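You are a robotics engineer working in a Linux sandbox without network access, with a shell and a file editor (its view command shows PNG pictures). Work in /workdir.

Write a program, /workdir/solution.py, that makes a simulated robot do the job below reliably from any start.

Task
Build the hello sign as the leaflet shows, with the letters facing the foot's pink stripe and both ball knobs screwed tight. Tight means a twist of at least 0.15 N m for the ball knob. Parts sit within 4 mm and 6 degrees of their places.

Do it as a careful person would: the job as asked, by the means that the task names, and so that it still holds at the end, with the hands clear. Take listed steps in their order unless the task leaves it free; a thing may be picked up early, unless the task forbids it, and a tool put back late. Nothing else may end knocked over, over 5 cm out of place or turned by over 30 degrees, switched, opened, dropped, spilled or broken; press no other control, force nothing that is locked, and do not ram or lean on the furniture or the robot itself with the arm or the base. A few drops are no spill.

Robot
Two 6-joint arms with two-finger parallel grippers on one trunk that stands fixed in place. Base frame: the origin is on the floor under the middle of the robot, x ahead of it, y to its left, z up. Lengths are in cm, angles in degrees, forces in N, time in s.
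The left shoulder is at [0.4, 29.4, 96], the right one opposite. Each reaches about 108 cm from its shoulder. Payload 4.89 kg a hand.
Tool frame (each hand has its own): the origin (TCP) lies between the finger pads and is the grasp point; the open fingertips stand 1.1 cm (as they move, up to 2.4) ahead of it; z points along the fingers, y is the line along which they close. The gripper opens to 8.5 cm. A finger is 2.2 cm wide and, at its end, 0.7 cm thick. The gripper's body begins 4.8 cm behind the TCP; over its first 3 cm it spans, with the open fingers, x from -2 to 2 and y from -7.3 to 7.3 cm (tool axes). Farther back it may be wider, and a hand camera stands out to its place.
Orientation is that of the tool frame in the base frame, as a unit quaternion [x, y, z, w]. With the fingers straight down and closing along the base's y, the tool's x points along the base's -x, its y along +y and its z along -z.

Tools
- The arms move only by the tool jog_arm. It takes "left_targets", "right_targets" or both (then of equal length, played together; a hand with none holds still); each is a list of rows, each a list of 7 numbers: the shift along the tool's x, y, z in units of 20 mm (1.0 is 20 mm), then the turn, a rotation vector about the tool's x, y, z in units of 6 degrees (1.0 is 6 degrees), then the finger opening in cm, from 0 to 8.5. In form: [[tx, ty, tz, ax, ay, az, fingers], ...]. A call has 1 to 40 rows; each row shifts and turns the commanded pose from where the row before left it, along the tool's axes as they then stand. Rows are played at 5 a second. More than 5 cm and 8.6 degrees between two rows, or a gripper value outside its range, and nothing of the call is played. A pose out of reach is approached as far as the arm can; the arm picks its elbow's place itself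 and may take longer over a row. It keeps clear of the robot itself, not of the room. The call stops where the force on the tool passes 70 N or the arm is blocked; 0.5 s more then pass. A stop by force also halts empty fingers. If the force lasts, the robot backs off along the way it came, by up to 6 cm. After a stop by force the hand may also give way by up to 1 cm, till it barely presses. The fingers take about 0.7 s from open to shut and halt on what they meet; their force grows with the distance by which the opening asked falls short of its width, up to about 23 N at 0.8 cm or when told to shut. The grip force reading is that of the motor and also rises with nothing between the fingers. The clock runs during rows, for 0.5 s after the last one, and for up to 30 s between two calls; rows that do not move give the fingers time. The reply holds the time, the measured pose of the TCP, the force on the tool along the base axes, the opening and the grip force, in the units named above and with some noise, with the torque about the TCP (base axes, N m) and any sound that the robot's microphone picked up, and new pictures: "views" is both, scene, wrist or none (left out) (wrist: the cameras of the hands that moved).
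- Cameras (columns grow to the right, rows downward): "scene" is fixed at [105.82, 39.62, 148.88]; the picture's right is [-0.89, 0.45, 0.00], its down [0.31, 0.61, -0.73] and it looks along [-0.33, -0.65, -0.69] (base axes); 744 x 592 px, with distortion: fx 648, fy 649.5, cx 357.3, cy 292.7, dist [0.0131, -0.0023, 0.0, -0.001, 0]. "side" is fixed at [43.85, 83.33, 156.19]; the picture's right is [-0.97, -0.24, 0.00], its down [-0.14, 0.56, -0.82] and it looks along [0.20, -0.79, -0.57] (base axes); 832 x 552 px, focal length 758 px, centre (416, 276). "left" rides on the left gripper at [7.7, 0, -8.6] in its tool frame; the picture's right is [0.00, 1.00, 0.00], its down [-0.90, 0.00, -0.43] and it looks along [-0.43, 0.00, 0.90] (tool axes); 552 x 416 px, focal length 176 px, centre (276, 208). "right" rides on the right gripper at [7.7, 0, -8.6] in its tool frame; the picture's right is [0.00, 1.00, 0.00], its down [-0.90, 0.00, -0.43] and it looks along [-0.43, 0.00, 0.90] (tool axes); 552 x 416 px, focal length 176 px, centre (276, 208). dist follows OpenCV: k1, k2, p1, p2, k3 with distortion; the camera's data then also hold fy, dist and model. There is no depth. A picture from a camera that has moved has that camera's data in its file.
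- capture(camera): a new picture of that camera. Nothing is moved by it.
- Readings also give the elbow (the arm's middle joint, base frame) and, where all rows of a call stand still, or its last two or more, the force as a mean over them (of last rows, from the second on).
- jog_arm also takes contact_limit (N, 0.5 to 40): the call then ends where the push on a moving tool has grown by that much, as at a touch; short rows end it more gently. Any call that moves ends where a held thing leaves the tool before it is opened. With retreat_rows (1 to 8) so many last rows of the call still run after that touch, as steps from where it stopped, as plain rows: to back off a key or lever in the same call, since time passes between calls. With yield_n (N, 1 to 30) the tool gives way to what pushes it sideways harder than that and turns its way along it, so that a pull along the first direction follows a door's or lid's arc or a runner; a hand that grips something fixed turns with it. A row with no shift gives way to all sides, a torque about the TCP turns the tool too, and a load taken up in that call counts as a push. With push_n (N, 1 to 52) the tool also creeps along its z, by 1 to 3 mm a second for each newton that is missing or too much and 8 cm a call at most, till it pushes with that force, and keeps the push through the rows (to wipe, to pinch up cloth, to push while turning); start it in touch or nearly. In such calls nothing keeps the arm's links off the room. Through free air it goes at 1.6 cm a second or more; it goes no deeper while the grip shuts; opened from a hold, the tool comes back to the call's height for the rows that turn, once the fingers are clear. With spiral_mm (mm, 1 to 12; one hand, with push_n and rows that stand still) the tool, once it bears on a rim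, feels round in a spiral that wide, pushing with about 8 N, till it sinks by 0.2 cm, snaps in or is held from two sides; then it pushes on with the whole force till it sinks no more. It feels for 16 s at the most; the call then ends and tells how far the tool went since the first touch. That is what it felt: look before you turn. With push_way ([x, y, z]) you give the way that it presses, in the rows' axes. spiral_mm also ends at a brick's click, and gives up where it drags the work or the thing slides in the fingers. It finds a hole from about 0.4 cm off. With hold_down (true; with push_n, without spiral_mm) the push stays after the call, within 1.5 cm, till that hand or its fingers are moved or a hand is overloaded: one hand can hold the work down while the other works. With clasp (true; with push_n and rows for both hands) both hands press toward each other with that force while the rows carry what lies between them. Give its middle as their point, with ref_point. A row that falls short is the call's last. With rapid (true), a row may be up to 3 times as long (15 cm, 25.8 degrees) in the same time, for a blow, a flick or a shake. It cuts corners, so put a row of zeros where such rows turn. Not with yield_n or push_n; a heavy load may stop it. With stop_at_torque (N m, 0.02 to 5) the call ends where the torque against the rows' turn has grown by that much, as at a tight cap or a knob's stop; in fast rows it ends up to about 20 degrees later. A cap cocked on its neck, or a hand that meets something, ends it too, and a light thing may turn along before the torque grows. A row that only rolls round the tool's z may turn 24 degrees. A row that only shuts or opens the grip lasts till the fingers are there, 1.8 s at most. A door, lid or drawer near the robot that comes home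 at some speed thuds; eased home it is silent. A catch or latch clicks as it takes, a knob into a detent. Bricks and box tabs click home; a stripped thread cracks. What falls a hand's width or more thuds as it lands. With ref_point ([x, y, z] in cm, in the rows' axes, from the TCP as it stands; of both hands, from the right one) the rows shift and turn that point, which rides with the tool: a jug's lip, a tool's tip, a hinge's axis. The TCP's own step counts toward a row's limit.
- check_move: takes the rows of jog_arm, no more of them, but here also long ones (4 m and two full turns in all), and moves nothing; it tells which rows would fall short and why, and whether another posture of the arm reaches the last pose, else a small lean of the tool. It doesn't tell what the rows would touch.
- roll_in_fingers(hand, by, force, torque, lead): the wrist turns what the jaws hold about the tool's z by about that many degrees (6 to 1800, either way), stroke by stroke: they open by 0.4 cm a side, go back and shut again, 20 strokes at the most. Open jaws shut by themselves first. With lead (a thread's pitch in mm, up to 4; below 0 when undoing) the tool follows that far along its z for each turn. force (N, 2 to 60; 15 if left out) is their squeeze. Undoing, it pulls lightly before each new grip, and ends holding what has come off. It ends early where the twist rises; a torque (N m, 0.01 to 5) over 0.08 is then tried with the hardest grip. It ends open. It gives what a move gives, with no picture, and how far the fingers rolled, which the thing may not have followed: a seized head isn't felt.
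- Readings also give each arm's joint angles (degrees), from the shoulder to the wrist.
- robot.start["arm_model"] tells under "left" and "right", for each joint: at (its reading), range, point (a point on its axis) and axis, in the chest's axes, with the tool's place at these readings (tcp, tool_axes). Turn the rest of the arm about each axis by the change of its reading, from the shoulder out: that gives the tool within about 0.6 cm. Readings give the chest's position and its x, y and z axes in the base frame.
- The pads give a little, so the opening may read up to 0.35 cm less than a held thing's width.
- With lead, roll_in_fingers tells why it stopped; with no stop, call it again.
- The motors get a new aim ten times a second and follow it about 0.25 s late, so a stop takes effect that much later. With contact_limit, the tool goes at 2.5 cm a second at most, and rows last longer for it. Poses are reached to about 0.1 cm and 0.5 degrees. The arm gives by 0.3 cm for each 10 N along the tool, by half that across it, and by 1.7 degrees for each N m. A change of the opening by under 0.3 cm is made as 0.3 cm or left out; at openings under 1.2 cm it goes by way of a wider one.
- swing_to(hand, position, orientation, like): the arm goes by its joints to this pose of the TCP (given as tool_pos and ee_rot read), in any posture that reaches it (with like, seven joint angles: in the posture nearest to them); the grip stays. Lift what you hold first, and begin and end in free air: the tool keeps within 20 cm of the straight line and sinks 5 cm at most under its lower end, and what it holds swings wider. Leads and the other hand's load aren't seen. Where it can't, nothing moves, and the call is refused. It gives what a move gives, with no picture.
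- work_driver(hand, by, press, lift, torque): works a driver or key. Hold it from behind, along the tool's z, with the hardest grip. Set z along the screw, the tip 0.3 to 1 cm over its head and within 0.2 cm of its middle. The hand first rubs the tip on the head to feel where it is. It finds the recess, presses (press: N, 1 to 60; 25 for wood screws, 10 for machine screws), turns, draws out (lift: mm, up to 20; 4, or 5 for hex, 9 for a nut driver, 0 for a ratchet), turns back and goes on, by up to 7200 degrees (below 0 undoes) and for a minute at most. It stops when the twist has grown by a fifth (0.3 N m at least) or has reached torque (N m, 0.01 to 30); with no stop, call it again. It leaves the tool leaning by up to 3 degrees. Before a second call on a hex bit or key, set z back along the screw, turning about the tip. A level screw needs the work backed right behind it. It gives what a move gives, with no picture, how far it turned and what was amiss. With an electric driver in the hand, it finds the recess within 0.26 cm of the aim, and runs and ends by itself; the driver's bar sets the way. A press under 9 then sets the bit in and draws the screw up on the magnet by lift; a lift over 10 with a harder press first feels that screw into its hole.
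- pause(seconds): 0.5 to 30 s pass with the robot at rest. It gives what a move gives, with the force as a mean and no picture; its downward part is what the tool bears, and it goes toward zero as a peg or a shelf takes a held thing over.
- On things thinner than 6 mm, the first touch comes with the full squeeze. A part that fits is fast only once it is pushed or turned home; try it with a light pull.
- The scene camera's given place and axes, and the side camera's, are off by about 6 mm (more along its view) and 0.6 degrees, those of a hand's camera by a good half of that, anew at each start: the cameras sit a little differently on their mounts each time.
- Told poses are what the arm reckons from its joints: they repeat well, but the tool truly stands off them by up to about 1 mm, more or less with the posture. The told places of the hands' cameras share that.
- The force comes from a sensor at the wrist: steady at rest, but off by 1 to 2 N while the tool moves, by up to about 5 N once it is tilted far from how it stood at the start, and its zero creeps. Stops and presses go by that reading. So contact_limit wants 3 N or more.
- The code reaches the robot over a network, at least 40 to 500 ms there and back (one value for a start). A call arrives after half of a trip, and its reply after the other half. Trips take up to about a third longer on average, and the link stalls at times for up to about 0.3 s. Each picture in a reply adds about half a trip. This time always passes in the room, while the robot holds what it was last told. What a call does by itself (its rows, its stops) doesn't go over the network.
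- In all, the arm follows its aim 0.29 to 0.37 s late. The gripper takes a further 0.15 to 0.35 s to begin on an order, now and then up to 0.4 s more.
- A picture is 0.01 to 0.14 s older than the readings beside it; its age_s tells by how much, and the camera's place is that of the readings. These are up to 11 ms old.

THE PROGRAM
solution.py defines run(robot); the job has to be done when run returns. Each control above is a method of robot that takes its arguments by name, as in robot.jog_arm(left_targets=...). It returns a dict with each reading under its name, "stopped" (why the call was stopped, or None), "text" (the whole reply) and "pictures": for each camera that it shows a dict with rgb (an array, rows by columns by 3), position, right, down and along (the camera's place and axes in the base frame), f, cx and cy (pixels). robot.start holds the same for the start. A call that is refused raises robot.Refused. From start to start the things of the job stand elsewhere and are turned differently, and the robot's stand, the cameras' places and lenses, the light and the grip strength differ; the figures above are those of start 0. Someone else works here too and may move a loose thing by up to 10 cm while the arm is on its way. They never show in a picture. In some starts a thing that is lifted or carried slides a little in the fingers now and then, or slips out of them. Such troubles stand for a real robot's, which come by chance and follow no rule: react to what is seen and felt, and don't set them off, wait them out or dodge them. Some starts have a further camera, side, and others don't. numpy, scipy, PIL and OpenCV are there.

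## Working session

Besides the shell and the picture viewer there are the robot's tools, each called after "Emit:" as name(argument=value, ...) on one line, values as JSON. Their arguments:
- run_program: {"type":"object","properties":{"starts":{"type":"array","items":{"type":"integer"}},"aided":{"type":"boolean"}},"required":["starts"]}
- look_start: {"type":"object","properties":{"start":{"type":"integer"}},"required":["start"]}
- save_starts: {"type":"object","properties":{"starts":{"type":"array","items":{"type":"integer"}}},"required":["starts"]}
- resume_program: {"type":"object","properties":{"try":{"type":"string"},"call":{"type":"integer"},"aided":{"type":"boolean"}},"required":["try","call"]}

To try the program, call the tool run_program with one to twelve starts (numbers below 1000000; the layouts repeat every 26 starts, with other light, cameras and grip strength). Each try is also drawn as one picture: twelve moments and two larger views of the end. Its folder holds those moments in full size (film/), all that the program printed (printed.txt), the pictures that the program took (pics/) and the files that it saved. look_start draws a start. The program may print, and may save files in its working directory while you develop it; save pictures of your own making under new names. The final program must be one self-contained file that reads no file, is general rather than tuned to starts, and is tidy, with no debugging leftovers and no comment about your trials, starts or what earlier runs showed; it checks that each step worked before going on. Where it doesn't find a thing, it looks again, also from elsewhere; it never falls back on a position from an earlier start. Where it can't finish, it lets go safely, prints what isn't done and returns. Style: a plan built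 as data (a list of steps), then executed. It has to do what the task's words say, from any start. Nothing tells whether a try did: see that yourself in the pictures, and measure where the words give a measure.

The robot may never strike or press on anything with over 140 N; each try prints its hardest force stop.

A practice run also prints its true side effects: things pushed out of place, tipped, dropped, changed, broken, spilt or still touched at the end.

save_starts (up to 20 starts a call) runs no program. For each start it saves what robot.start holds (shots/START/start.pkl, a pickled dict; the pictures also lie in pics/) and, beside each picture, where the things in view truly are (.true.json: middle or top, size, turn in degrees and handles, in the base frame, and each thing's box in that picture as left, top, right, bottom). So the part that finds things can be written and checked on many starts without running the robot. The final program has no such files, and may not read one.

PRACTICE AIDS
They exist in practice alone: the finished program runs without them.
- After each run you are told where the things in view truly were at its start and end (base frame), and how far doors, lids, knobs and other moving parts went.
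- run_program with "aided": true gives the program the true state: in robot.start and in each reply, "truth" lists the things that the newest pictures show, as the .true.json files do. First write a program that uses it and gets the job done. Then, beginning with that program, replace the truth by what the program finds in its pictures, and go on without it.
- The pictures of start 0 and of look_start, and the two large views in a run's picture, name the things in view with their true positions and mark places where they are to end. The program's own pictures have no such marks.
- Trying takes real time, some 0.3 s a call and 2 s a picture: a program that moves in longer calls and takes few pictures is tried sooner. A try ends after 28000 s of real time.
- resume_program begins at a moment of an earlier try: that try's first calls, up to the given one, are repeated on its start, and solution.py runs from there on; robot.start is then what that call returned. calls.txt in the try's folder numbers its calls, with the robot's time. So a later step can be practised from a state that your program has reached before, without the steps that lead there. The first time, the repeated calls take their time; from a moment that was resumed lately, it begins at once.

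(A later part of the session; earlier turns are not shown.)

```bash
cd /workdir && cat dev/e_arm.py dev/g_bench.py dev/h_eyes.py
```

```text
# ---------------------------------------------------------------- driving an arm

class Trouble(Exception):
    """Something did not go as it should have."""


class Blocked(Trouble):
    """No way was found to do something; nothing has been moved."""


class Arm:
    """One arm of the robot. Every move is reckoned from the pose that was last read."""

    def __init__(self, robot, side):
        self.robot, self.side = robot, side
        self.linkage = Linkage(side, robot.start)
        self.reading = robot.start
        self.opening = min(self.gap, WIDEST)

    def read(self, name):
        return self.reading[f"{self.side}_{name}"]

    @property
    def tool(self):
        return pose(self.read("tool_pos"), Rotation.from_quat(self.read("ee_rot")).as_matrix())

    @property
    def joints(self):
        return np.delete(self.read("joint angles"), 2)

    @property
    def gap(self):
        return self.read("finger_gap")

    @property
    def boxes(self):
        return self.linkage.boxes(self.joints, self.gap)

    def call(self, control, **arguments):
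        """Uses one of the robot's moving controls, and tells why that was stopped, if it was."""
        try:
            self.reading = getattr(self.robot, control)(**arguments)
        except self.robot.Refused as refusal:
            raise Trouble(str(refusal)) from refusal
        return self.reading["stopped"] or ""

    def jog(self, poses, **options):
        """Goes through the poses. Tells whether a limit that was set ended it early; any other stop is trouble."""
        steps = [twist_between(a, b) for a, b in zip([self.tool, *poses], poses)]
        rows = [[*map(float, step[:3] / 2), *map(float, np.degrees(step[3:]) / 6), float(self.opening)]
                for step in steps]
        for first in range(0, len(rows), 40):
            stopped = self.call("jog_arm", **{f"{self.side}_targets": rows[first:first + 40]}, views="none", **options)
            if "as much as was asked" in stopped:
                return True
            if stopped:
                raise Trouble(stopped)
        return False

    def line(self, goal, stride=2.0, **options):
        distance, angle = apart(self.tool, goal)
        return self.jog(between(self.tool, goal, int(max(distance / stride, angle / 6)) + 1), **options)

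    def stay(self, rows=3, **options):
        return self.jog([self.tool] * rows, **options)

    def follow(self, postures):
        """Goes along straight ways between postures, slowing at each of them."""
        for a, b in zip(postures, postures[1:]):
            fine = self.linkage.tool(np.linspace(a, b, 201))
            pace = np.array([apart(p, q) for p, q in zip(fine, fine[1:])]) / (3.0, 6.5)
            covered = np.r_[0, np.cumsum(pace.max(1))]
            count = int(covered[-1]) + 2
            share = np.linspace(0, 1, count + 2)[1:]
            eased = 0.7 * share + 0.3 * share * share * (3 - 2 * share)
            along = np.interp(eased * covered[-1], covered, np.linspace(0, 1, 201))
            way = self.linkage.tool(a + along[:, None] * (b - a))
            self.jog(way)
            if apart(self.tool, way[-1])[0] > 1.5:
                raise Trouble("the arm did not get through")

    def grip(self, opening, **options):
        self.opening = min(opening, WIDEST)
        self.stay(**options)


# ---------------------------------------------------------------- the bench

ROOM = Boxes.spanning(                  # in the table's frame:
    (-150, 100, -20, -1.3, -74, 120),   # the wall at its end,
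    (62, 140, -20, 200, 0, 200),        # what lies behind it,
    (6, 34, 85, 160, 0, 8),             # another kit
    (39, 62, 74, 120, 0, 28))           # and that kit's leaflet
WORK_MIDDLE = (20, 40)
UNSURVEYED = Boxes.spanning((-150, 100, -20, 7, -74, 120), (-2, 62, -20, 200, 0, 17), (36, 62, -20, 200, 0, 28))


class Bench:
    """What is known of the table and of the things on it."""

    def __init__(self, table):
        self.table, self.things = table, []
        self.unknown, self.idle_arm = UNSURVEYED, NOTHING

    def place(self, x, y, z=0.0):
        return carry(self.table.pose, [(x, y, z)])[0]

    def of(self, kind):
        return [thing for thing in self.things if thing.kind is kind]

    def loose(self):
        """The parts that are still to be built in."""
        return [thing for thing in self.things if thing.kind in PARTS and not thing.seated]

    def relocate(self, thing, frame):
        """Notes a thing's new pose. What is built into the foot goes along with it."""
        for part in self.things if thing in self.of(FOOT) else ():
            if part.seated:
                part.pose = frame @ inverse(thing.pose) @ part.pose
        thing.pose = frame

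    def blinds(self, *without):
        """All that stands on the table or round it."""
        return Boxes.joined([ROOM.at(self.table.pose), *(thing.boxes for thing in self.things if thing not in without)])

    def obstacles(self, *without):
        return Boxes.joined([self.table.boxes, self.unknown.at(self.table.pose), self.idle_arm, self.blinds(*without)])

    def stance(self, part):
        """Where a part is, what it is plugged into, and how far it has to rise to come free of what is round it."""
        rises, boxes = np.arange(1.0, 26, 0.5), part.boxes
        room = clearance(shift(z=rises)[:, None] @ boxes.frames, boxes.halves, self.blinds(part), 1)
        hosts = [thing for thing in self.of(FOOT) + self.of(BLOCK) if thing is not part and part.pose[2, 2] > 0.98
                 and thing.boxes.grown(-0.4).distances(part.pose[:3, 3]).min() == 0]
        return Stance(part.pose, rises[(room > 0.4).argmax()], host=next(iter(hosts), None))

    def free_shifts(self, part, *without):
        """The ways in which a part can slide over the table without meeting anything or nearing the edge."""
        ways = (self.table.pose @ turn(Z, np.arange(0, 360, 22.5)))[:, :3, 0]
        shifts = np.vstack([length * ways for length in (2.5, 5, 8, 12)])
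        boxes, others = part.boxes.grown(-0.15), self.blinds(part, *without)
        rooms = np.array([clearance(pose(share * shifts)[:, None] @ boxes.frames, boxes.halves, others, 0.6)
                          for share in np.linspace(0, 1, 7)])
        inward = shifts @ self.table.pose[:3, 0]
        spare = (part.middle - self.table.pose[:3, 3]) @ self.table.pose[:3, 0] - 6
        return shifts[(rooms >= rooms[0] - 0.02).all(0) & (rooms[-1] > 0) & (inward > -max(spare, 0.5))]

    def stopovers(self, kind, others, base, count=8):
        """For each way in which a part can rest, stances on the roomiest places within easy reach of an arm's base."""
        places = grid(np.arange(6.0, 38, 2), np.arange(12.0, 80, 2)).reshape(-1, 3)
        far = np.linalg.norm(carry(self.table.pose, places) - base, axis=1)
        liking = -np.maximum([16 - places[:, 0], 22 - places[:, 1], places[:, 1] - 66, far - 82], 0).T @ (0.5, 0.2, 0.3, 0.25)
        stances = []
        for rest in kind.rests:
            round_and_upright = len(kind.alike) > 2 and rest[2, 2] > 0.9
            shaky = 20 * (Thing(kind, rest).middle[2] > 5)
            for angle in range(0, 1 if round_and_upright else 360, 30):
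                poses = pose(places) @ turn(Z, angle) @ rest
                on_table = carry(poses, kind.boxes.corners())[..., 0].min(1) > 4
                room = clearance((self.table.pose @ poses)[:, None] @ kind.boxes.frames, kind.boxes.halves, others, 6)
                worth = np.where(on_table & (room > 1.2), room + liking, -np.inf)
                for _ in range(3 * count if round_and_upright else count):
                    n = worth.argmax()
                    if np.isfinite(worth[n]):
                        stances.append(Stance(self.table.pose @ poses[n], cost=0.15 * (6 - worth[n]) + shaky))
                        worth[np.linalg.norm(places - places[n], axis=1) < 7] = -np.inf
        return stances


class Mover:
    """Moves an arm, and what it holds, clear of what is on the bench."""

    def __init__(self, arm, bench):
        self.arm, self.bench, self.planner = arm, bench, Planner(arm.linkage)
        self.part = self.hold = self.width = None   # what the fingers hold, its pose in the tool's frame, its width

    def go(self, joints):
        """Goes to a posture if there is a free way. A part is carried above the table only."""
        load = allowed = None
        if self.part:
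            load, to_table = self.part.kind.boxes.at(self.hold), inverse(self.bench.table.pose)
            edge = min((to_table @ self.arm.linkage.tool([self.arm.joints, joints]))[:, 0, 3].min() - 1, 7)
            allowed = lambda tools: (to_table @ tools)[:, 0, 3] > edge
        way = self.planner.path(self.arm.joints, joints, self.arm.gap, self.bench.obstacles(self.part), load, allowed)
        if way is not None:
            self.arm.follow(way)
        return way is not None

    def travel(self, tool):
        joints, reached = self.arm.linkage.solve(tool)
        return reached and self.go(joints)

    def approach(self, tool, opening):
        """Goes to where the straight way in to a pose begins, if there is a free way."""
        self.arm.grip(opening)
        return self.travel(tool @ shift(z=-RUN_IN))

    def park(self):
        """Folds the arm back, as far from the middle of the work as the room lets it."""
        postures = np.array([(swing, -40, 120, 80, 90, self.arm.joints[5]) for swing in range(-30, 61, 10)], float)
        room = self.planner.slack(postures, self.arm.gap, self.bench.obstacles(), enough=5)
        away = np.linalg.norm(self.arm.linkage.tool(postures)[:, :3, 3] - self.bench.place(*WORK_MIDDLE), axis=1)
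        return any(self.go(postures[n]) for n in np.argsort(-10 * room - np.minimum(away, 70))[:3])

    def take(self, part, move, source, anyhow=False):
        """Goes straight in with open fingers and shuts them on a part. `anyhow` keeps hold of one that sits askew."""
        grasps = part.kind.grasps
        tool, width = source @ grasps.tools[move.grasp], grasps.widths[move.grasp]
        if self.arm.line(tool, contact_limit=8):
            raise Trouble(f"the fingers met something on the way to the {part.kind.name}")
        self.part, self.hold, self.width = part, inverse(tool) @ source, width
        part.pose, part.handled = source, True
        self.arm.grip(0, **({"yield_n": 10} if move.wider else {}))
        self.width, off = self.arm.gap, abs(self.arm.gap - width)
        if off > (0.7 if part.kind is KNOB and not move.last else 0.27):
            if not anyhow or off > 0.3 * width:
                self.width = max(width, self.arm.gap)
                self.release()
            raise Trouble(f"the {part.kind.name} is not in the fingers as it should be")

    @property
    def holding(self):
        return self.part is not None and self.arm.gap > self.width - max(0.3, 0.22 * self.width)

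    def check_hold(self):
        if not self.holding:
            raise Trouble(f"the {self.part.kind.name} has left the fingers")

    def tool_for(self, part_pose):
        return part_pose @ inverse(self.hold)

    def lift(self, height):
        self.arm.line(shift(z=height) @ self.arm.tool)

    def lower(self, part_pose, stride, limit):
        """Brings the held part straight to a pose, or till it touches. Tells by how much it stays above that pose."""
        goal = self.tool_for(part_pose)
        self.arm.line(goal, stride, contact_limit=limit)
        self.check_hold()
        return self.arm.tool[2, 3] - goal[2, 3]

    def feel_in(self, mouth, probe, hops, count, push):
        """Lets the held part down at places round a mouth, and from then on round any where it sinks deeper.

        Gives the pose at which it went in, or None.
        """
        sight = heading((mouth - self.arm.tool @ CAMERA_IN_TOOL)[:3, 3])
        centre, least, tried, raised = np.zeros(3), np.inf, [], []
        for _ in range(count):
            tried.append(next(hop for hop in centre + hops
                              if all(np.linalg.norm((hop - old) * (1, 1, 0.08)) > 0.1 for old in tried)))
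            along, across, angle = tried[-1]
            aim = pose(mouth[:3, 3]) @ turn(Z, sight) @ shift(along, across) @ turn(Z, angle - sight) @ pose(axes=mouth[:3, :3])
            above = self.tool_for(shift(z=0.6) @ aim)
            self.arm.jog([*raised, *between([self.arm.tool, *raised][-1], above, 2)])
            short = self.lower(shift(z=-probe) @ aim, 0.15, push)
            if short < 0.55 * probe:
                return aim
            if short < least - 0.08:
                centre, least = tried[-1], short
            raised = [shift(z=probe - short + 0.6) @ self.arm.tool]
        self.arm.jog(raised)
        return None

    def set_down(self, part_pose):
        """Lets the held part down and go. Tells whether it came to rest at the height expected."""
        short = self.lower(shift(z=-0.2) @ part_pose, 0.3, 3.5)
        if short > 3.5:
            raise Trouble(f"something is in the way under the {self.part.kind.name}")
        self.part.pose = part_pose
        self.release()
        return short < 0.8

    def drag(self, tool, stroke):
        """Presses the shut fingers on a part and slides it over the table."""
        self.arm.line(shift(z=0.7) @ tool, contact_limit=8)
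        if self.arm.line(shift(z=-0.7) @ tool, 0.15, contact_limit=3):
            start = self.arm.tool
            way = between(start, pose(stroke) @ start, int(np.linalg.norm(stroke) / 0.4) + 2)
            self.arm.jog([start] * 5 + list(way), push_n=7, push_way=(-start[2, :3]).tolist())
        self.lift(1)
        self.arm.line(self.arm.tool @ shift(z=-RUN_IN / 2))

    def let_go(self):
        """Lowers what is held till it rests on something, and opens the fingers."""
        if self.holding:
            lowest = self.part.kind.boxes.at(self.arm.tool @ self.hold).corners()[:, 2].min()
            self.arm.line(shift(z=TABLE_TOP - 0.3 - lowest) @ self.arm.tool, 0.5, contact_limit=4)
            self.release()

    def release(self):
        """Opens the fingers and draws them back."""
        self.arm.grip(self.width + PLAY)
        self.part = None
        self.arm.line(self.arm.tool @ shift(z=-RUN_IN))


# ---------------------------------------------------------------- looking

SURVEY = [(18, 42), (12, 22), (28, 22), (30, 44), (28, 64), (10, 64), (8, 42), (10, 12), (20, 36)]
NEAR, FAR = 16.0, 30.0      # distances of the hand's camera


def camera_for(name):
    return Camera((0.6, 0.6, 1.0, 0.6, 0.6, 0.6) if name == "scene" else (0.4, 0.4, 0.5, 0.4, 0.4, 0.4))


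def first_views(robot, arms):
    boxes = Boxes.joined(arm.boxes for arm in arms)
    return [View(robot.start["pictures"][name], camera_for(name), boxes) for name in ("scene", "left", "right")]


class Eyes:
    """Keeps the bench up to date through the scene camera and the working hand's camera."""

    def __init__(self, mover):
        self.mover, self.arm, self.bench = mover, mover.arm, mover.bench
        self.cameras = {name: camera_for(name) for name in (self.arm.side, "scene")}
        self.views = []     # the views since anything was last moved
        self.alarms = collections.Counter()     # by thing: how often it was doubted since it last moved
        self.random = np.random.default_rng(2)

    def capture(self, name=None):
        name = name or self.arm.side
        picture = self.arm.robot.capture(camera=name)["pictures"][name]
        view = View(picture, self.cameras[name], Boxes.joined([self.arm.boxes, self.bench.idle_arm]))
        view.balance(carry(self.bench.table.pose, grid(np.arange(2.0, 38), np.arange(4.0, 82))), self.bench.blinds())
        self.views.append(view)
        return view

    def viewpoints(self, mark, distance, blinds, face, count=2000):
        """Postures that show a place; first those from a new side, and those that show a face or else its back."""
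        draw, outward = self.random.uniform, unit((mark - self.arm.linkage.base) * (1, 1, 0))
        cameras = (turn(np.cross(outward, Z), draw(-10, 45, count)) @ turn(outward, draw(-25, 25, count))
                   @ turn(Z, draw(0, 360, count)) @ turn(X, 180) @ CAMERA_IN_TOOL)
        rays = unit(np.stack([draw(-0.6, 0.6, count), draw(-0.55, 0.05, count), np.ones(count)], 1))
        sights, ranges = -np.einsum("nij,nj->ni", cameras[:, :3, :3], rays), distance * draw(0.95, 1.6, count)
        cameras[:, :3, 3] = mark + ranges[:, None] * sights
        joints, reached = self.arm.linkage.solve(cameras @ inverse(CAMERA_IN_TOOL))
        fine = reached & (sights[:, 2] > 0.45) & ~blinds.hide(mark, cameras[:, :3, 3])
        novelty = np.ones(count)
        for frame in (view.frame for view in self.views):
            if np.linalg.norm(frame[:3, 3] - mark) < 1.7 * distance:
                changes = np.hstack([sights - unit(frame[:3, 3] - mark), 0.3 * (cameras[:, :3, 0] - frame[:3, 0])])
                novelty = np.minimum(novelty, np.linalg.norm(changes, axis=1))
        worth = (novelty - 1.2 * ranges / distance - 1.5 * (sights[:, 2] - 0.72) ** 2 - 0.2 * self.mover.planner.strain(joints)
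                 - np.linalg.norm((joints - self.arm.joints) * JOINT_SWEEP, axis=1) / 400
                 + np.maximum(1.6 * sights @ face, -1.2 * sights @ face))
        joints = joints[fine][np.argsort(-worth[fine])]
        return joints[self.mover.planner.slack(joints, self.arm.gap, self.bench.obstacles(), enough=2.5) > 2.4] \
            if len(joints) else joints

    def look(self, mark, distance, thing=None, face=(0, 0, 0)):
        """Takes a picture of a place from a new side."""
        blinds = self.bench.blinds(thing).grown(-0.3)
        if self.arm.gap < 2.5 and not self.mover.part and self.mover.planner.slack(self.arm.joints[None], 4, blinds)[0] > 0.5:
            self.arm.grip(4)
        for farther in (1, 1.6):
            if any(self.mover.go(joints) for joints in self.viewpoints(mark, farther * distance, blinds, face)[:4]):
                break
        return self.capture()

    def look_at(self, thing, distance):
        return self.look(carry(thing.pose, [thing.kind.telltale])[0], distance, thing, thing.pose[:3, :3] @ thing.kind.face)

    def scan(self):
        """Looks over the whole table; anew if that ends elsewhere than it first seemed to."""
        table = self.bench.table
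        for _ in range(3):
            self.views, believed = [], table.pose
            for number, place in enumerate(SURVEY):
                self.look(self.bench.place(*place), FAR)
                if number % 4 == 0:
                    self.capture("scene")
            table.pose = to_table_end(believed, np.arange(-40, 8, 0.5), self.views)
            if apart(believed, table.pose)[0] < 6:
                return

    def survey(self):
        """Finds every thing on the table, and works out how far the cameras are off."""
        bench = self.bench
        bench.things, bench.unknown = [], UNSURVEYED
        self.scan()
        bench.things.append(find_leaflet(self.views, bench.table.pose))
        overviews = [view for view in self.views if view.camera is self.cameras["scene"]]
        self.views = [view for view in self.views if view not in overviews]
        self.add(Thing(FOOT))
        self.calibrate((8, 6, 4, 3, 2))
        align(overviews, [bench.table, *bench.things], bench.blinds)
        self.views += overviews
        self.calibrate((5, 4, 3, 2, 2))
        self.search(bench.things[-1])
        for kind in (*TULIPS, BLOCK, HOLDER, HEART, *TILES, TILE_L, POST, POST, RAIL, KNOB, KNOB):
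            thing = Thing(kind)
            if kind is BLOCK:
                red, purple = (bench.of(tulip)[0].pose[:3, 3] for tulip in (RED_TULIP, PURPLE_TULIP))
                thing.pose = pose((red + purple) / 2 - 0.6 * Z) @ turn(Z, heading(red - purple))
            self.add(thing)
        self.calibrate((3, 2, 2))
        bench.unknown = NOTHING

    def add(self, thing):
        self.search(thing)
        self.bench.things.append(thing)

    def calibrate(self, reaches):
        fit([self.bench.table, *self.bench.things], self.views, self.bench.blinds, ON_TABLE, reaches,
            cameras=list(self.cameras.values()))

    def spot(self, thing):
        """Looks for a thing in the views at hand, and tells whether it is in them."""
        hints = [] if thing.pose is None else [thing.pose]
        found, lead = find(thing.kind, self.views, self.bench.table.pose, self.bench.blinds(thing), hints,
                           upright=thing.kind in TILES and not thing.handled)
        if found:
            self.bench.relocate(thing, found.pose)
            thing.sure = lead > PLAIN
        return bool(found)

    def search(self, thing):
        """Looks at further places of the table till a thing is found."""
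        for place in SURVEY:
            if len(self.views) > 1 and self.spot(thing):
                return
            self.look(self.bench.place(*place), FAR)
            self.capture("scene")
        raise Trouble(f"the {thing.kind.name} is nowhere to be seen")

    def examine(self, thing):
        """Looks at a thing from near, and from further sides, till it is plain where and how it lies."""
        for _ in range(6 if thing.kind is POST else 4):
            self.look_at(thing, NEAR)
            if len(self.views) < 2:
                self.capture("scene")
            believed = thing.middle
            self.search(thing)
            moved = np.linalg.norm(thing.middle - believed)
            self.alarms[thing] *= moved < 1
            if thing.sure and moved < 4:
                break
        thing.sure, thing.guessed = True, not thing.sure

    def doubt(self, thing, views):
        """Has a thing examined anew, unless that has twice been for nothing."""
        self.alarms[thing] += 1
        if self.alarms[thing] <= 2:
            thing.sure, self.views = False, list(views)

    def refit(self, thing, views, spread, axes=None, reaches=(6, 4, 2.5, 2), least=0.3):
        """Corrects a thing's pose by a little. Tells whether the views bear it out, or None if they hardly show it."""
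        blinds, moved = self.bench.blinds(thing), Thing(thing.kind, thing.pose)
        fit([moved], views, lambda _: blinds, spread, reaches, axes)
        expected, share = likeness(moved, views, blinds)
        if expected < 12:
            return None
        best, twin = ways(moved, views, blinds)[0]
        turned = differ(thing.kind, twin.pose, moved.pose) and best > merit(moved, views, blinds) + PLAIN
        if share > least or turned:
            self.bench.relocate(thing, twin.pose if turned else moved.pose)
        return bool(share > least and not turned)

    def glance(self):
        """Takes a picture with each camera, and doubts every thing that they should show but do not."""
        views = [self.capture(), self.capture("scene")]
        for thing in self.bench.things:
            if thing.kind is not LEAFLET and thing is not self.mover.part and not thing.seated:
                expected, share = likeness(thing, views, self.bench.blinds(thing))
                if expected > 15 and share < 0.12:
                    self.doubt(thing, views)
        return views

    def catch_up(self):
        """Examines every thing that is in doubt."""
        for thing in self.bench.things:
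            if not thing.sure and thing.kind is not LEAFLET:
                self.examine(thing)

    def confirm(self, part, spread):
        """Tells whether a part is where it is believed to be, looking from further sides if need be."""
        self.views, believed = [], part.pose
        for distance in (NEAR, NEAR, FAR):
            part.pose = believed
            self.look_at(part, distance)
            if self.refit(part, self.views, spread):
                return True
        return False
```

```bash
cd /workdir && cat dev/i_build.py
```

```text
# ---------------------------------------------------------------- the plan

POST_TOP = 23.1     # above the table


@dataclass(eq=False)
class Step:
    """An action of the builder. To build a part in, it brings it from `depth` above to its `seat` in the foot's frame."""
    title: str
    action: str
    kind: Kind = None
    seat: np.ndarray = None
    depth: float = 0.0


def make_plan():
    """The leaflet's steps, with what has to be done before and after them. The foot's stripe is on its -y side."""
    ends = [("left", -1), ("right", 1)]
    tiles = zip((TILE_O, TILE_L, TILE_L, TILE_E, TILE_H), 5.9 + 3.8 * np.arange(5))
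    holes = [(YELLOW_TULIP, -8, -2.1), (RED_TULIP, -8, 2.1), (PURPLE_TULIP, 8, 0)]
    return [
        Step("find the parts", "survey"),
        Step("have the foot within reach", "set_foot"),
        Step("lay out the parts that the sign would cut off", "lay_out"),
        *[Step(f"plug in the {name} post", "build_in", POST, shift(4 * end, 0, 0.6) @ turn(Z, 90 + 90 * end), 3.4)
          for name, end in ends],
        *[Step(f"slide in the {kind.name}", "build_in", kind, shift(z=z), POST_TOP + 1.9 - z) for kind, z in tiles],
        Step("put on the top rail", "build_in", RAIL, shift(z=23.7), 2.2),
        *[Step(f"screw on the {name} knob", "build_in", KNOB, shift(4.35 * end, 0, 26.2), 1.0) for name, end in ends],
        Step("plug in the heart", "build_in", HEART, shift(z=23.2), 1.1),
        *[Step(f"plug in the {kind.name}", "build_in", kind, shift(x, y, 0.6), 3.4) for kind, x, y in holes],
        Step("draw the hand back", "withdraw")]


# ---------------------------------------------------------------- building

HOPS = np.array([   # along the hand camera's line of sight, across it, and the turn
    (0, 0, 0), (0.2, 0, 0), (-0.2, 0, 0), (0, 0, 2.2), (0, 0, -2.2), *(0.2 * turn(Z, [60, 240, 120, 300])[:, :3, 0]),
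    (0, 0, 4.4), (0, 0, -4.4), *(0.4 * turn(Z, np.arange(12) * 150)[:, :3, 0])])
GENTLE_ROUNDS = ((5, 3), (19, 4))                   # hops after each look, and the push that ends one (N)
FIRM_ROUNDS = ((1, 3), (3, 8), (5, 8), (19, 6))
IN_HAND = (0.25, 0.04, 0.25, 0.4, 3.0, 0.4)     # how far a held part may be off, in the tool's axes
IN_SOCKET = (0.02, 0.02, 0.002, 0.7, 0.7, 1.0)
SLIGHTLY = (0.3, 0.3, 0.002, 0.02, 0.02, 4.0)
SEATED = (0.2, 0.2, 0.4, 1.0, 1.0, 2.0)
GUIDED = 1.4        # what is in this deep slides home by itself
TIGHT = 0.22        # N m


@dataclass
class Errand:
    """A part that is to go to one of its `goals`.

    With `then`, the obstacles of a later time, it is only put aside for now, away from the things of `keep_off`.
    """
    part: Thing
    goals: callable
    then: Boxes = None
    keep_off: tuple = ()


class Builder:
    """Carries out a plan with one arm; the other one waits out of the way."""

    def __init__(self, robot, plan):
        arms = [Arm(robot, side) for side in ("left", "right")]
        self.bench = Bench(find_table(first_views(robot, arms)))
        middle = self.bench.place(*WORK_MIDDLE)
        self.arm, self.other_arm = sorted(arms, key=lambda arm: np.linalg.norm(arm.linkage.base - middle))
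        self.mover = Mover(self.arm, self.bench)
        self.planner, self.eyes = self.mover.planner, Eyes(self.mover)
        self.todo = list(plan)
        self.part_for = {}                      # by step
        self.handling = None                    # the part last reached for, its stance then, and the grasp
        self.mishaps = collections.Counter()    # by part and grasp
        self.doubts = collections.Counter()     # by part: how often it looked wrong in the fingers

    @property
    def foot(self):
        return self.bench.of(FOOT)[0]

    @property
    def steps(self):
        """The steps still to come in which a part is built in."""
        return [step for step in self.todo if step.kind]

    def step_of(self, part):
        return next(step for step in self.steps if self.part_for[step] is part)

    def goals(self, step, foot=None):
        """The stances in which a step's part may be let go. A tile slides down the rest of its grooves by itself."""
        foot = self.foot.pose if foot is None else foot
        return [Stance(foot @ shift(z=height) @ step.seat, step.depth - height + 1, 0.15 * height, self.foot,
                       2 if step.kind is KNOB else 65) for height in np.arange(0, max(step.depth - 3.8, 0.5))]

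    def future(self, step, foot=None):
        """The obstacles as they will be at a step, leaving out the parts that are loose now."""
        foot = self.foot.pose if foot is None else foot
        built = [s.kind.boxes.at(foot @ s.seat) for s in self.steps[:self.steps.index(step)]]
        return Boxes.joined([self.bench.obstacles(self.foot, *self.bench.loose()), FOOT.boxes.at(foot), *built])

    # ---- getting ready

    def survey(self, _):
        self.bench.idle_arm = self.arm.boxes
        Mover(self.other_arm, self.bench).park()
        self.bench.idle_arm = self.other_arm.boxes
        self.eyes.survey()
        self.eyes.catch_up()
        for kind in (POST, KNOB):   # of two like steps, the one farther from the arm comes first
            first = next(n for n, step in enumerate(self.todo) if step.kind is kind)
            self.todo[first:first + 2] = sorted(self.todo[first:first + 2], key=lambda step: -np.linalg.norm(
                (self.foot.pose @ step.seat)[:3, 3] - self.arm.linkage.base))
        self.share_out()

    def share_out(self):
        """Gives each step its part; of two like parts, the one that is easier to have for it."""
        for kind in PARTS:
            steps, parts = [step for step in self.steps if step.kind is kind], self.bench.of(kind)
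            if len(parts) > 1:
                parts = min(itertools.permutations(parts), key=lambda order: sum(map(self.effort, order, steps)))
            self.part_for.update(zip(steps, parts))

    def effort(self, part, step):
        """The cost of building a part in from where it is, as the sign will be at a step."""
        moves = self.planner.moves(part.kind, self.bench.stance(part), self.goals(step), lambda: self.stopovers(part),
                                   self.future(step))
        return moves[0].cost if moves else 1000

    def within_reach(self, step, foot):
        prices = self.planner.prices(step.kind, self.goals(step, foot), self.future(step, foot).grown(0.1))[0]
        return np.isfinite(prices).any()

    def set_foot(self, _):
        """Leaves the foot where it is if the hand gets at all its seats there, else moves it as little as will do."""
        foot = self.foot
        hardest = sorted(self.steps, key=lambda step: self.within_reach(step, foot.pose))
        if self.within_reach(hardest[0], foot.pose):
            return
        changes = [(x, y, angle) for x in range(-4, 5) for y in range(-4, 5) for angle in (0, -10, 10, -20, 20)
                   if 0 < np.hypot(x, y) <= 4]
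        poses = np.array([shift(x, y) @ foot.pose @ turn(Z, angle) for x, y, angle in changes])
        rooms = [clearance(poses[:, None] @ FOOT.boxes.frames, FOOT.boxes.halves, self.bench.blinds(foot, *without), 1) > 0.5
                 for without in ([], self.bench.loose())]
        costs = np.linalg.norm(np.array(changes) * (1, 1, 0.1), axis=1) + 3 * ~rooms[0]
        for frame in poses[rooms[1]][np.argsort(costs[rooms[1]])]:
            outward = 0.7 * unit((frame[:3, 3] - self.arm.linkage.base) * (1, 1, 0))
            if all(self.within_reach(step, pose(outward) @ frame) for step in hardest):
                return self.move_foot(frame)

    def move_foot(self, frame):
        for part in self.bench.loose():
            if Thing(FOOT, frame).room(part.boxes) < 0.5:
                self.put_aside(part, [self.foot])
        self.put(self.foot, self.bring(self.foot, lambda: [Stance(frame)]))
        self.eyes.examine(self.foot)
        self.share_out()

    def lay_out(self, _):
        for step in self.steps:
            with contextlib.suppress(Blocked):
                for _ in range(3):
                    if self.effort(self.part_for[step], step) < 1000:
                        break
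                    self.put_aside(self.part_for[step])

    # ---- moving parts

    def stopovers(self, part, keep_off=(), without=()):
        """Where a part can be left for a while: on the table, a post in a socket or the holder, a tulip in the block."""
        others = Boxes.joined([self.bench.blinds(part, *without), *(thing.boxes.grown(5) for thing in keep_off)])
        (block,), (holder,), holes, beds = self.bench.of(BLOCK), self.bench.of(HOLDER), [], []
        if part.kind is POST:
            holes = [Stance(self.foot.pose @ step.seat @ half, 4.4, 1.0, self.foot)
                     for step in self.steps if step.kind is POST for half in HALF_TURN]
            beds = [Stance(holder.pose @ half @ shift(z=1) @ rest, 2.3, 1.0) for half in HALF_TURN for rest in LYING_POST]
        if part.kind in TULIPS:
            holes = [Stance(block.pose @ shift(x, 0, 0.6), 3.6, 1.0, block) for x in BLOCK_HOLES]
        return [*self.bench.stopovers(part.kind, others, self.arm.linkage.base),
                *(hole for hole in holes if others.distances(hole.pose[:3, 3] + 10 * Z).min() > 1),
                *(bed for bed in beds if Thing(POST, shift(z=1) @ bed.pose).room(others) > 0.8)]

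    def moves(self, errand, *without):
        """The next moves of an errand, the best first; as they would be without some other parts."""
        part = errand.part
        moves = self.planner.moves(
            part.kind, self.bench.stance(part), errand.goals(), lambda: self.stopovers(part, errand.keep_off, without),
            self.bench.obstacles(part, *without), errand.then)
        return sorted(moves, key=lambda move: move.cost + 2 * self.mishaps[part, move.grasp])

    def put_aside(self, part, keep_off=()):
        """Sets a part down on a free place, from which it can be taken when its step comes."""
        step = self.step_of(part)
        later = [self.part_for[s] for s in self.steps[self.steps.index(step) + 1:]]
        then = Boxes.joined([self.future(step), *(thing.boxes for thing in later if thing not in keep_off)])
        self.put(part, self.pick_up(Errand(part, lambda: self.goals(step), then, keep_off)))

    def bring(self, part, goals):
        """Brings a part above one of its goals, setting it down and taking it anew where one grasp will not do."""
        for _ in range(6):
            move = self.pick_up(Errand(part, goals))
            if move.last:
                return move
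            self.put(part, move)
        raise Trouble(f"the {part.kind.name} does not come to lie so that it can be built in")

    def pick_up(self, errand):
        """Takes a part and carries it above the place where it is to go next."""
        part, cleared = errand.part, []
        for _ in range(10):
            self.eyes.catch_up()
            move = next((move for move in self.moves(errand)[:8] if self.reach_for(part, move)), None)
            if move:
                planned, believed = inverse(part.pose) @ move.source, part.pose
                if self.check_bench(part) and apart(part.pose, believed)[0] < 0.7:
                    self.carry(part, move, part.pose @ planned)
                    return move
            elif not (self.drag(errand, True) or self.clear_way(errand, cleared, self.moves)
                      or self.drag(errand, False) or self.clear_way(errand, cleared, self.drags)):
                raise Blocked(f"the hand cannot get at the {part.kind.name}")
        raise Trouble(f"the {part.kind.name} cannot be taken")

    def reach_for(self, part, move):
        grasps = part.kind.grasps
        return self.mover.approach(move.source @ grasps.tools[move.grasp], grasps.widths[move.grasp] + PLAY + move.wider)

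    def check_bench(self, part):
        """A last look before a grasp corrects the part's pose. Tells whether things are still where they were."""
        views = self.eyes.glance()
        if self.eyes.refit(part, views, SLIGHTLY, least=0.3 if self.bench.stance(part).host else 0.6) is False:
            self.eyes.doubt(part, views)
        return all(thing.sure or thing.kind is LEAFLET for thing in self.bench.things)

    def carry(self, part, move, source):
        stance = self.bench.stance(part)
        self.eyes.views, self.eyes.alarms[part], self.handling = [], 0, (part, stance, move.grasp)
        self.mover.take(part, move, source, anyhow=any(other is part for other, _ in +self.mishaps))
        self.mover.lift(stance.rise)
        if not self.mover.travel(self.mover.tool_for(shift(z=move.stance.rise) @ move.target)):
            raise Trouble(f"there is no free way for the {part.kind.name}")

    def clear_way(self, errand, cleared, options):
        """Puts aside one of the parts that leave an errand no options, if there are any."""
        part = errand.part
        others = sorted((thing for thing in self.bench.loose() if thing not in (part, *errand.keep_off, *cleared)),
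                        key=lambda thing: -thing.room(part.boxes, 100))
        if len(errand.keep_off) > 4 or not options(errand, *others):
            return False
        blockers = others
        for thing in others:
            fewer = [blocker for blocker in blockers if blocker is not thing]
            blockers = fewer if options(errand, *fewer) else blockers
        wanted = Thing(part.kind, options(errand, *blockers)[0].target)
        for blocker in reversed(blockers):
            with contextlib.suppress(Blocked):
                self.put_aside(blocker, [*errand.keep_off, part, wanted])
                cleared.append(blocker)
                return True
        return False

    def drags(self, errand, *without):
        """The best drags for an errand's part; as they would be without some other parts."""
        part = errand.part
        if part.kind not in PARTS or self.bench.stance(part).host:
            return []
        drags = self.planner.drags(part.kind, part.pose, self.bench.free_shifts(part, *without),
                                   self.bench.obstacles(part, *without), self.bench.place(*WORK_MIDDLE))
        return list(itertools.islice(drags, 4))

    def drag(self, errand, all_the_way):
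        """Slides a part with a fingertip to where it is easier to take; `all_the_way`, only to where it can be taken."""
        part, frame = errand.part, errand.part.pose
        for drag in self.drags(errand):
            part.pose = drag.target
            enough = not all_the_way or self.moves(errand)
            part.pose = frame
            if enough and self.mover.approach(drag.tool, 0):
                self.eyes.views, part.pose, part.sure = [], drag.target, False
                self.mover.drag(drag.tool, drag.stroke)
                return True
        return False

    def put(self, part, move):
        """Lets the held part down, onto the table or into its host, and lets go of it."""
        host, depth = move.stance.host, move.stance.rise - 1
        if host is None:
            if part.kind is POST and move.target[2, 2] > 0.9:
                self.sight_held(part)
            steady = part.kind not in (KNOB, HEART, *TULIPS)
            part.sure = self.mover.set_down(move.target) and steady and not part.guessed
        else:
            target = inverse(host.pose) @ move.target
            self.enter(part, host, shift(z=depth) @ target, min(0.55 * depth, 0.8))
            if part.kind is KNOB:
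                return self.screw(part, host.pose @ target)
            if self.mover.lower(shift(z=-0.1) @ host.pose @ target, 0.5, 5) > max(0.4, depth - GUIDED):
                raise Trouble(f"the {part.kind.name} does not go home")
            part.pose = host.pose @ target
            self.mover.release()
        self.handling = None

    # ---- building parts in

    def build_in(self, step):
        """Brings a step's part into its seat, unless it is in that already, and sees that it sits there."""
        part = self.part_for[step]
        if part.kind is KNOB and self.sits(part, step, 1.2):
            self.screw_anew(part, step)
        elif not self.sits(part, step):
            self.put(part, self.bring(part, lambda: self.goals(step)))
        if not self.sits(part, step):
            raise Trouble(f"the {part.kind.name} is not seen in its place")
        part.seated = True

    def sits(self, part, step, within=0.6):
        """Whether a part that was let go in its seat, or right above that, is seen in it."""
        seat = self.foot.pose @ step.seat
        if np.linalg.norm((seat - part.pose)[:2, 3]) > 1 or differ(part.kind, part.pose, seat):
            return False
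        part.pose = min(seat @ part.kind.alike, key=lambda like: apart(like, part.pose)[1])
        part.sure = self.eyes.confirm(part, SEATED) and apart(part.pose, seat)[0] < within
        return part.sure

    def post_tops(self):
        """The foot's frame, shifted and turned as the tops of the posts have it."""
        tops = np.array([(inverse(self.foot.pose) @ post.pose @ (0, 0, 22.5, 1))[:2] for post in self.bench.of(POST)])
        left, right = tops[tops[:, 0].argsort()]
        return self.foot.pose @ shift(*tops.mean(0)) @ turn(Z, heading(right - left))

    def sight_held(self, part):
        """Sees how the part sits in the fingers. Gives the views taken."""
        views = [self.eyes.capture(), self.eyes.capture("scene")]
        self.eyes.views, tool = [], self.arm.tool
        part.pose = tool @ self.mover.hold
        held_right = self.eyes.refit(part, views, IN_HAND, tool, (10, 6, 4, 2.5, 2))
        self.mover.hold = inverse(tool) @ part.pose
        if held_right is False and self.doubts[part] < 2:
            self.doubts[part] += 1
            raise Trouble(f"the {part.kind.name} does not sit in the fingers as it should")
        return views

    def sight(self, part, host, on_posts):
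        """Sees how the part sits in the fingers, and how that stands which is to take it."""
        views = self.sight_held(part)
        if self.eyes.refit(host, views, SLIGHTLY) is False:
            host.sure = False
            raise Trouble(f"the {host.kind.name} is not where it was")
        for post in self.bench.of(POST) if on_posts else ():
            self.eyes.refit(post, views, IN_SOCKET, post.pose @ shift(z=1.7))

    def enter(self, part, host, mouth, probe):
        """Brings the part `probe` deep into the mouth of its seat: by sight, and where that is not enough by feel."""
        on_posts = mouth[2, 3] > POST_TOP
        hops = HOPS[HOPS[:, 2] == 0] if len(part.kind.alike) > 2 else HOPS
        for count, push in FIRM_ROUNDS if part.kind is POST else GENTLE_ROUNDS:
            self.sight(part, host, on_posts)
            found = self.mover.feel_in((self.post_tops() if on_posts else host.pose) @ mouth, probe, hops, count, push)
            if found is not None:
                self.mover.hold = self.mover.hold @ inverse(found) @ host.pose @ mouth
                return
        raise Trouble(f"the {part.kind.name} does not find its way in")

    def screw(self, knob, seat):
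        """Turns a knob that has caught its stud till it is tight, with the hand kept over its seat."""
        knob.pose, self.handling = seat, None
        try:
            for _ in range(6):
                stopped = self.arm.call("roll_in_fingers", hand=self.arm.side, by=720, force=15, lead=1.0, torque=TIGHT)
                self.mover.check_hold()
                if "torque asked for" in stopped:
                    return
                self.arm.opening = self.arm.gap
                self.arm.line(shift(*(seat - self.arm.tool)[:2, 3]) @ self.arm.tool)
            raise Trouble("the knob does not come tight")
        finally:
            self.mover.release()

    def screw_anew(self, knob, step):
        """Takes hold of a knob that is on its stud, and screws it tight."""
        (seat,) = self.goals(step)
        (costs,), (poses,), _ = self.planner.prices(KNOB, [seat], self.bench.obstacles(knob))
        move = Move(costs.min(), costs.argmin(), poses[costs.argmin()], 0.0, seat, seat.pose, True)
        if not (np.isfinite(move.cost) and self.reach_for(knob, move)):
            raise Trouble("the hand cannot get at the knob")
        self.mover.take(knob, move, move.source)
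        self.screw(knob, seat.pose)

    def withdraw(self, _=None):
        self.mover.park()

    # ---- when things go wrong

    def do(self, step, attempts=6):
        """Does a step; after trouble it frees the hand and tries again."""
        for attempt in range(1, attempts + 1):
            try:
                self.free_hand()
                return getattr(self, step.action)(step)
            except Trouble as trouble:
                print(f"Trouble while trying to {step.title}: {trouble}.")
                if attempt == attempts:
                    raise

    def free_hand(self):
        """Draws back from a part that was being handled; if that is still held, sets it down on a free place."""
        if self.handling is None:
            return
        (part, origin, grasp), mover = self.handling, self.mover
        self.mishaps[part, grasp] += 1
        self.eyes.views, part.sure = [], False
        if mover.part:
            part.pose = self.arm.tool @ mover.hold
        if not mover.holding:
            mover.part = self.handling = None
            self.arm.grip(max(self.arm.opening, self.arm.gap + PLAY / 2))
            self.arm.line(self.arm.tool @ shift(z=-RUN_IN), contact_limit=15)
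            return
        mover.lift(self.bench.stance(part).rise)
        obstacles, here = self.bench.obstacles(part), part.pose[:2, 3]
        held = Grasps(inverse(mover.hold)[None], part.kind.grasps.widths[[grasp]], np.zeros(1))
        stances = [stance for stance in self.stopovers(part)
                   if np.linalg.norm(stance.pose[:2, 3] - here) > (1.5 if stance.host else 6)]
        moves = []
        if stances:
            costs, poses, _ = self.planner.prices(part.kind, stances, obstacles, grasps=held)
            moves = [Move(cost + 5 * bool(stance.host), grasp, None, 0, stance, target, False)
                     for cost, stance, target in zip(costs[:, 0], stances, poses[:, 0]) if np.isfinite(cost)]
        for move in [*sorted(moves, key=lambda move: move.cost)[:4], Move(0, grasp, None, 0, origin, origin.pose, False)]:
            if mover.travel(mover.tool_for(shift(z=move.stance.rise) @ move.target)):
                self.put(part, move)
                part.sure = False
                return
        raise Trouble(f"there is no place for the {part.kind.name}")

    def give_up(self):
        """Sets down what is held and draws the hand back."""
        for action in (self.free_hand, self.mover.let_go, self.withdraw):
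            with contextlib.suppress(Trouble):
                action()


def run(robot):
    builder = Builder(robot, make_plan())
    try:
        while builder.todo:
            builder.do(builder.todo[0])
            builder.todo.pop(0)
    except Trouble:
        builder.give_up()
        print("Not done:", "; ".join(step.title for step in builder.todo))
```

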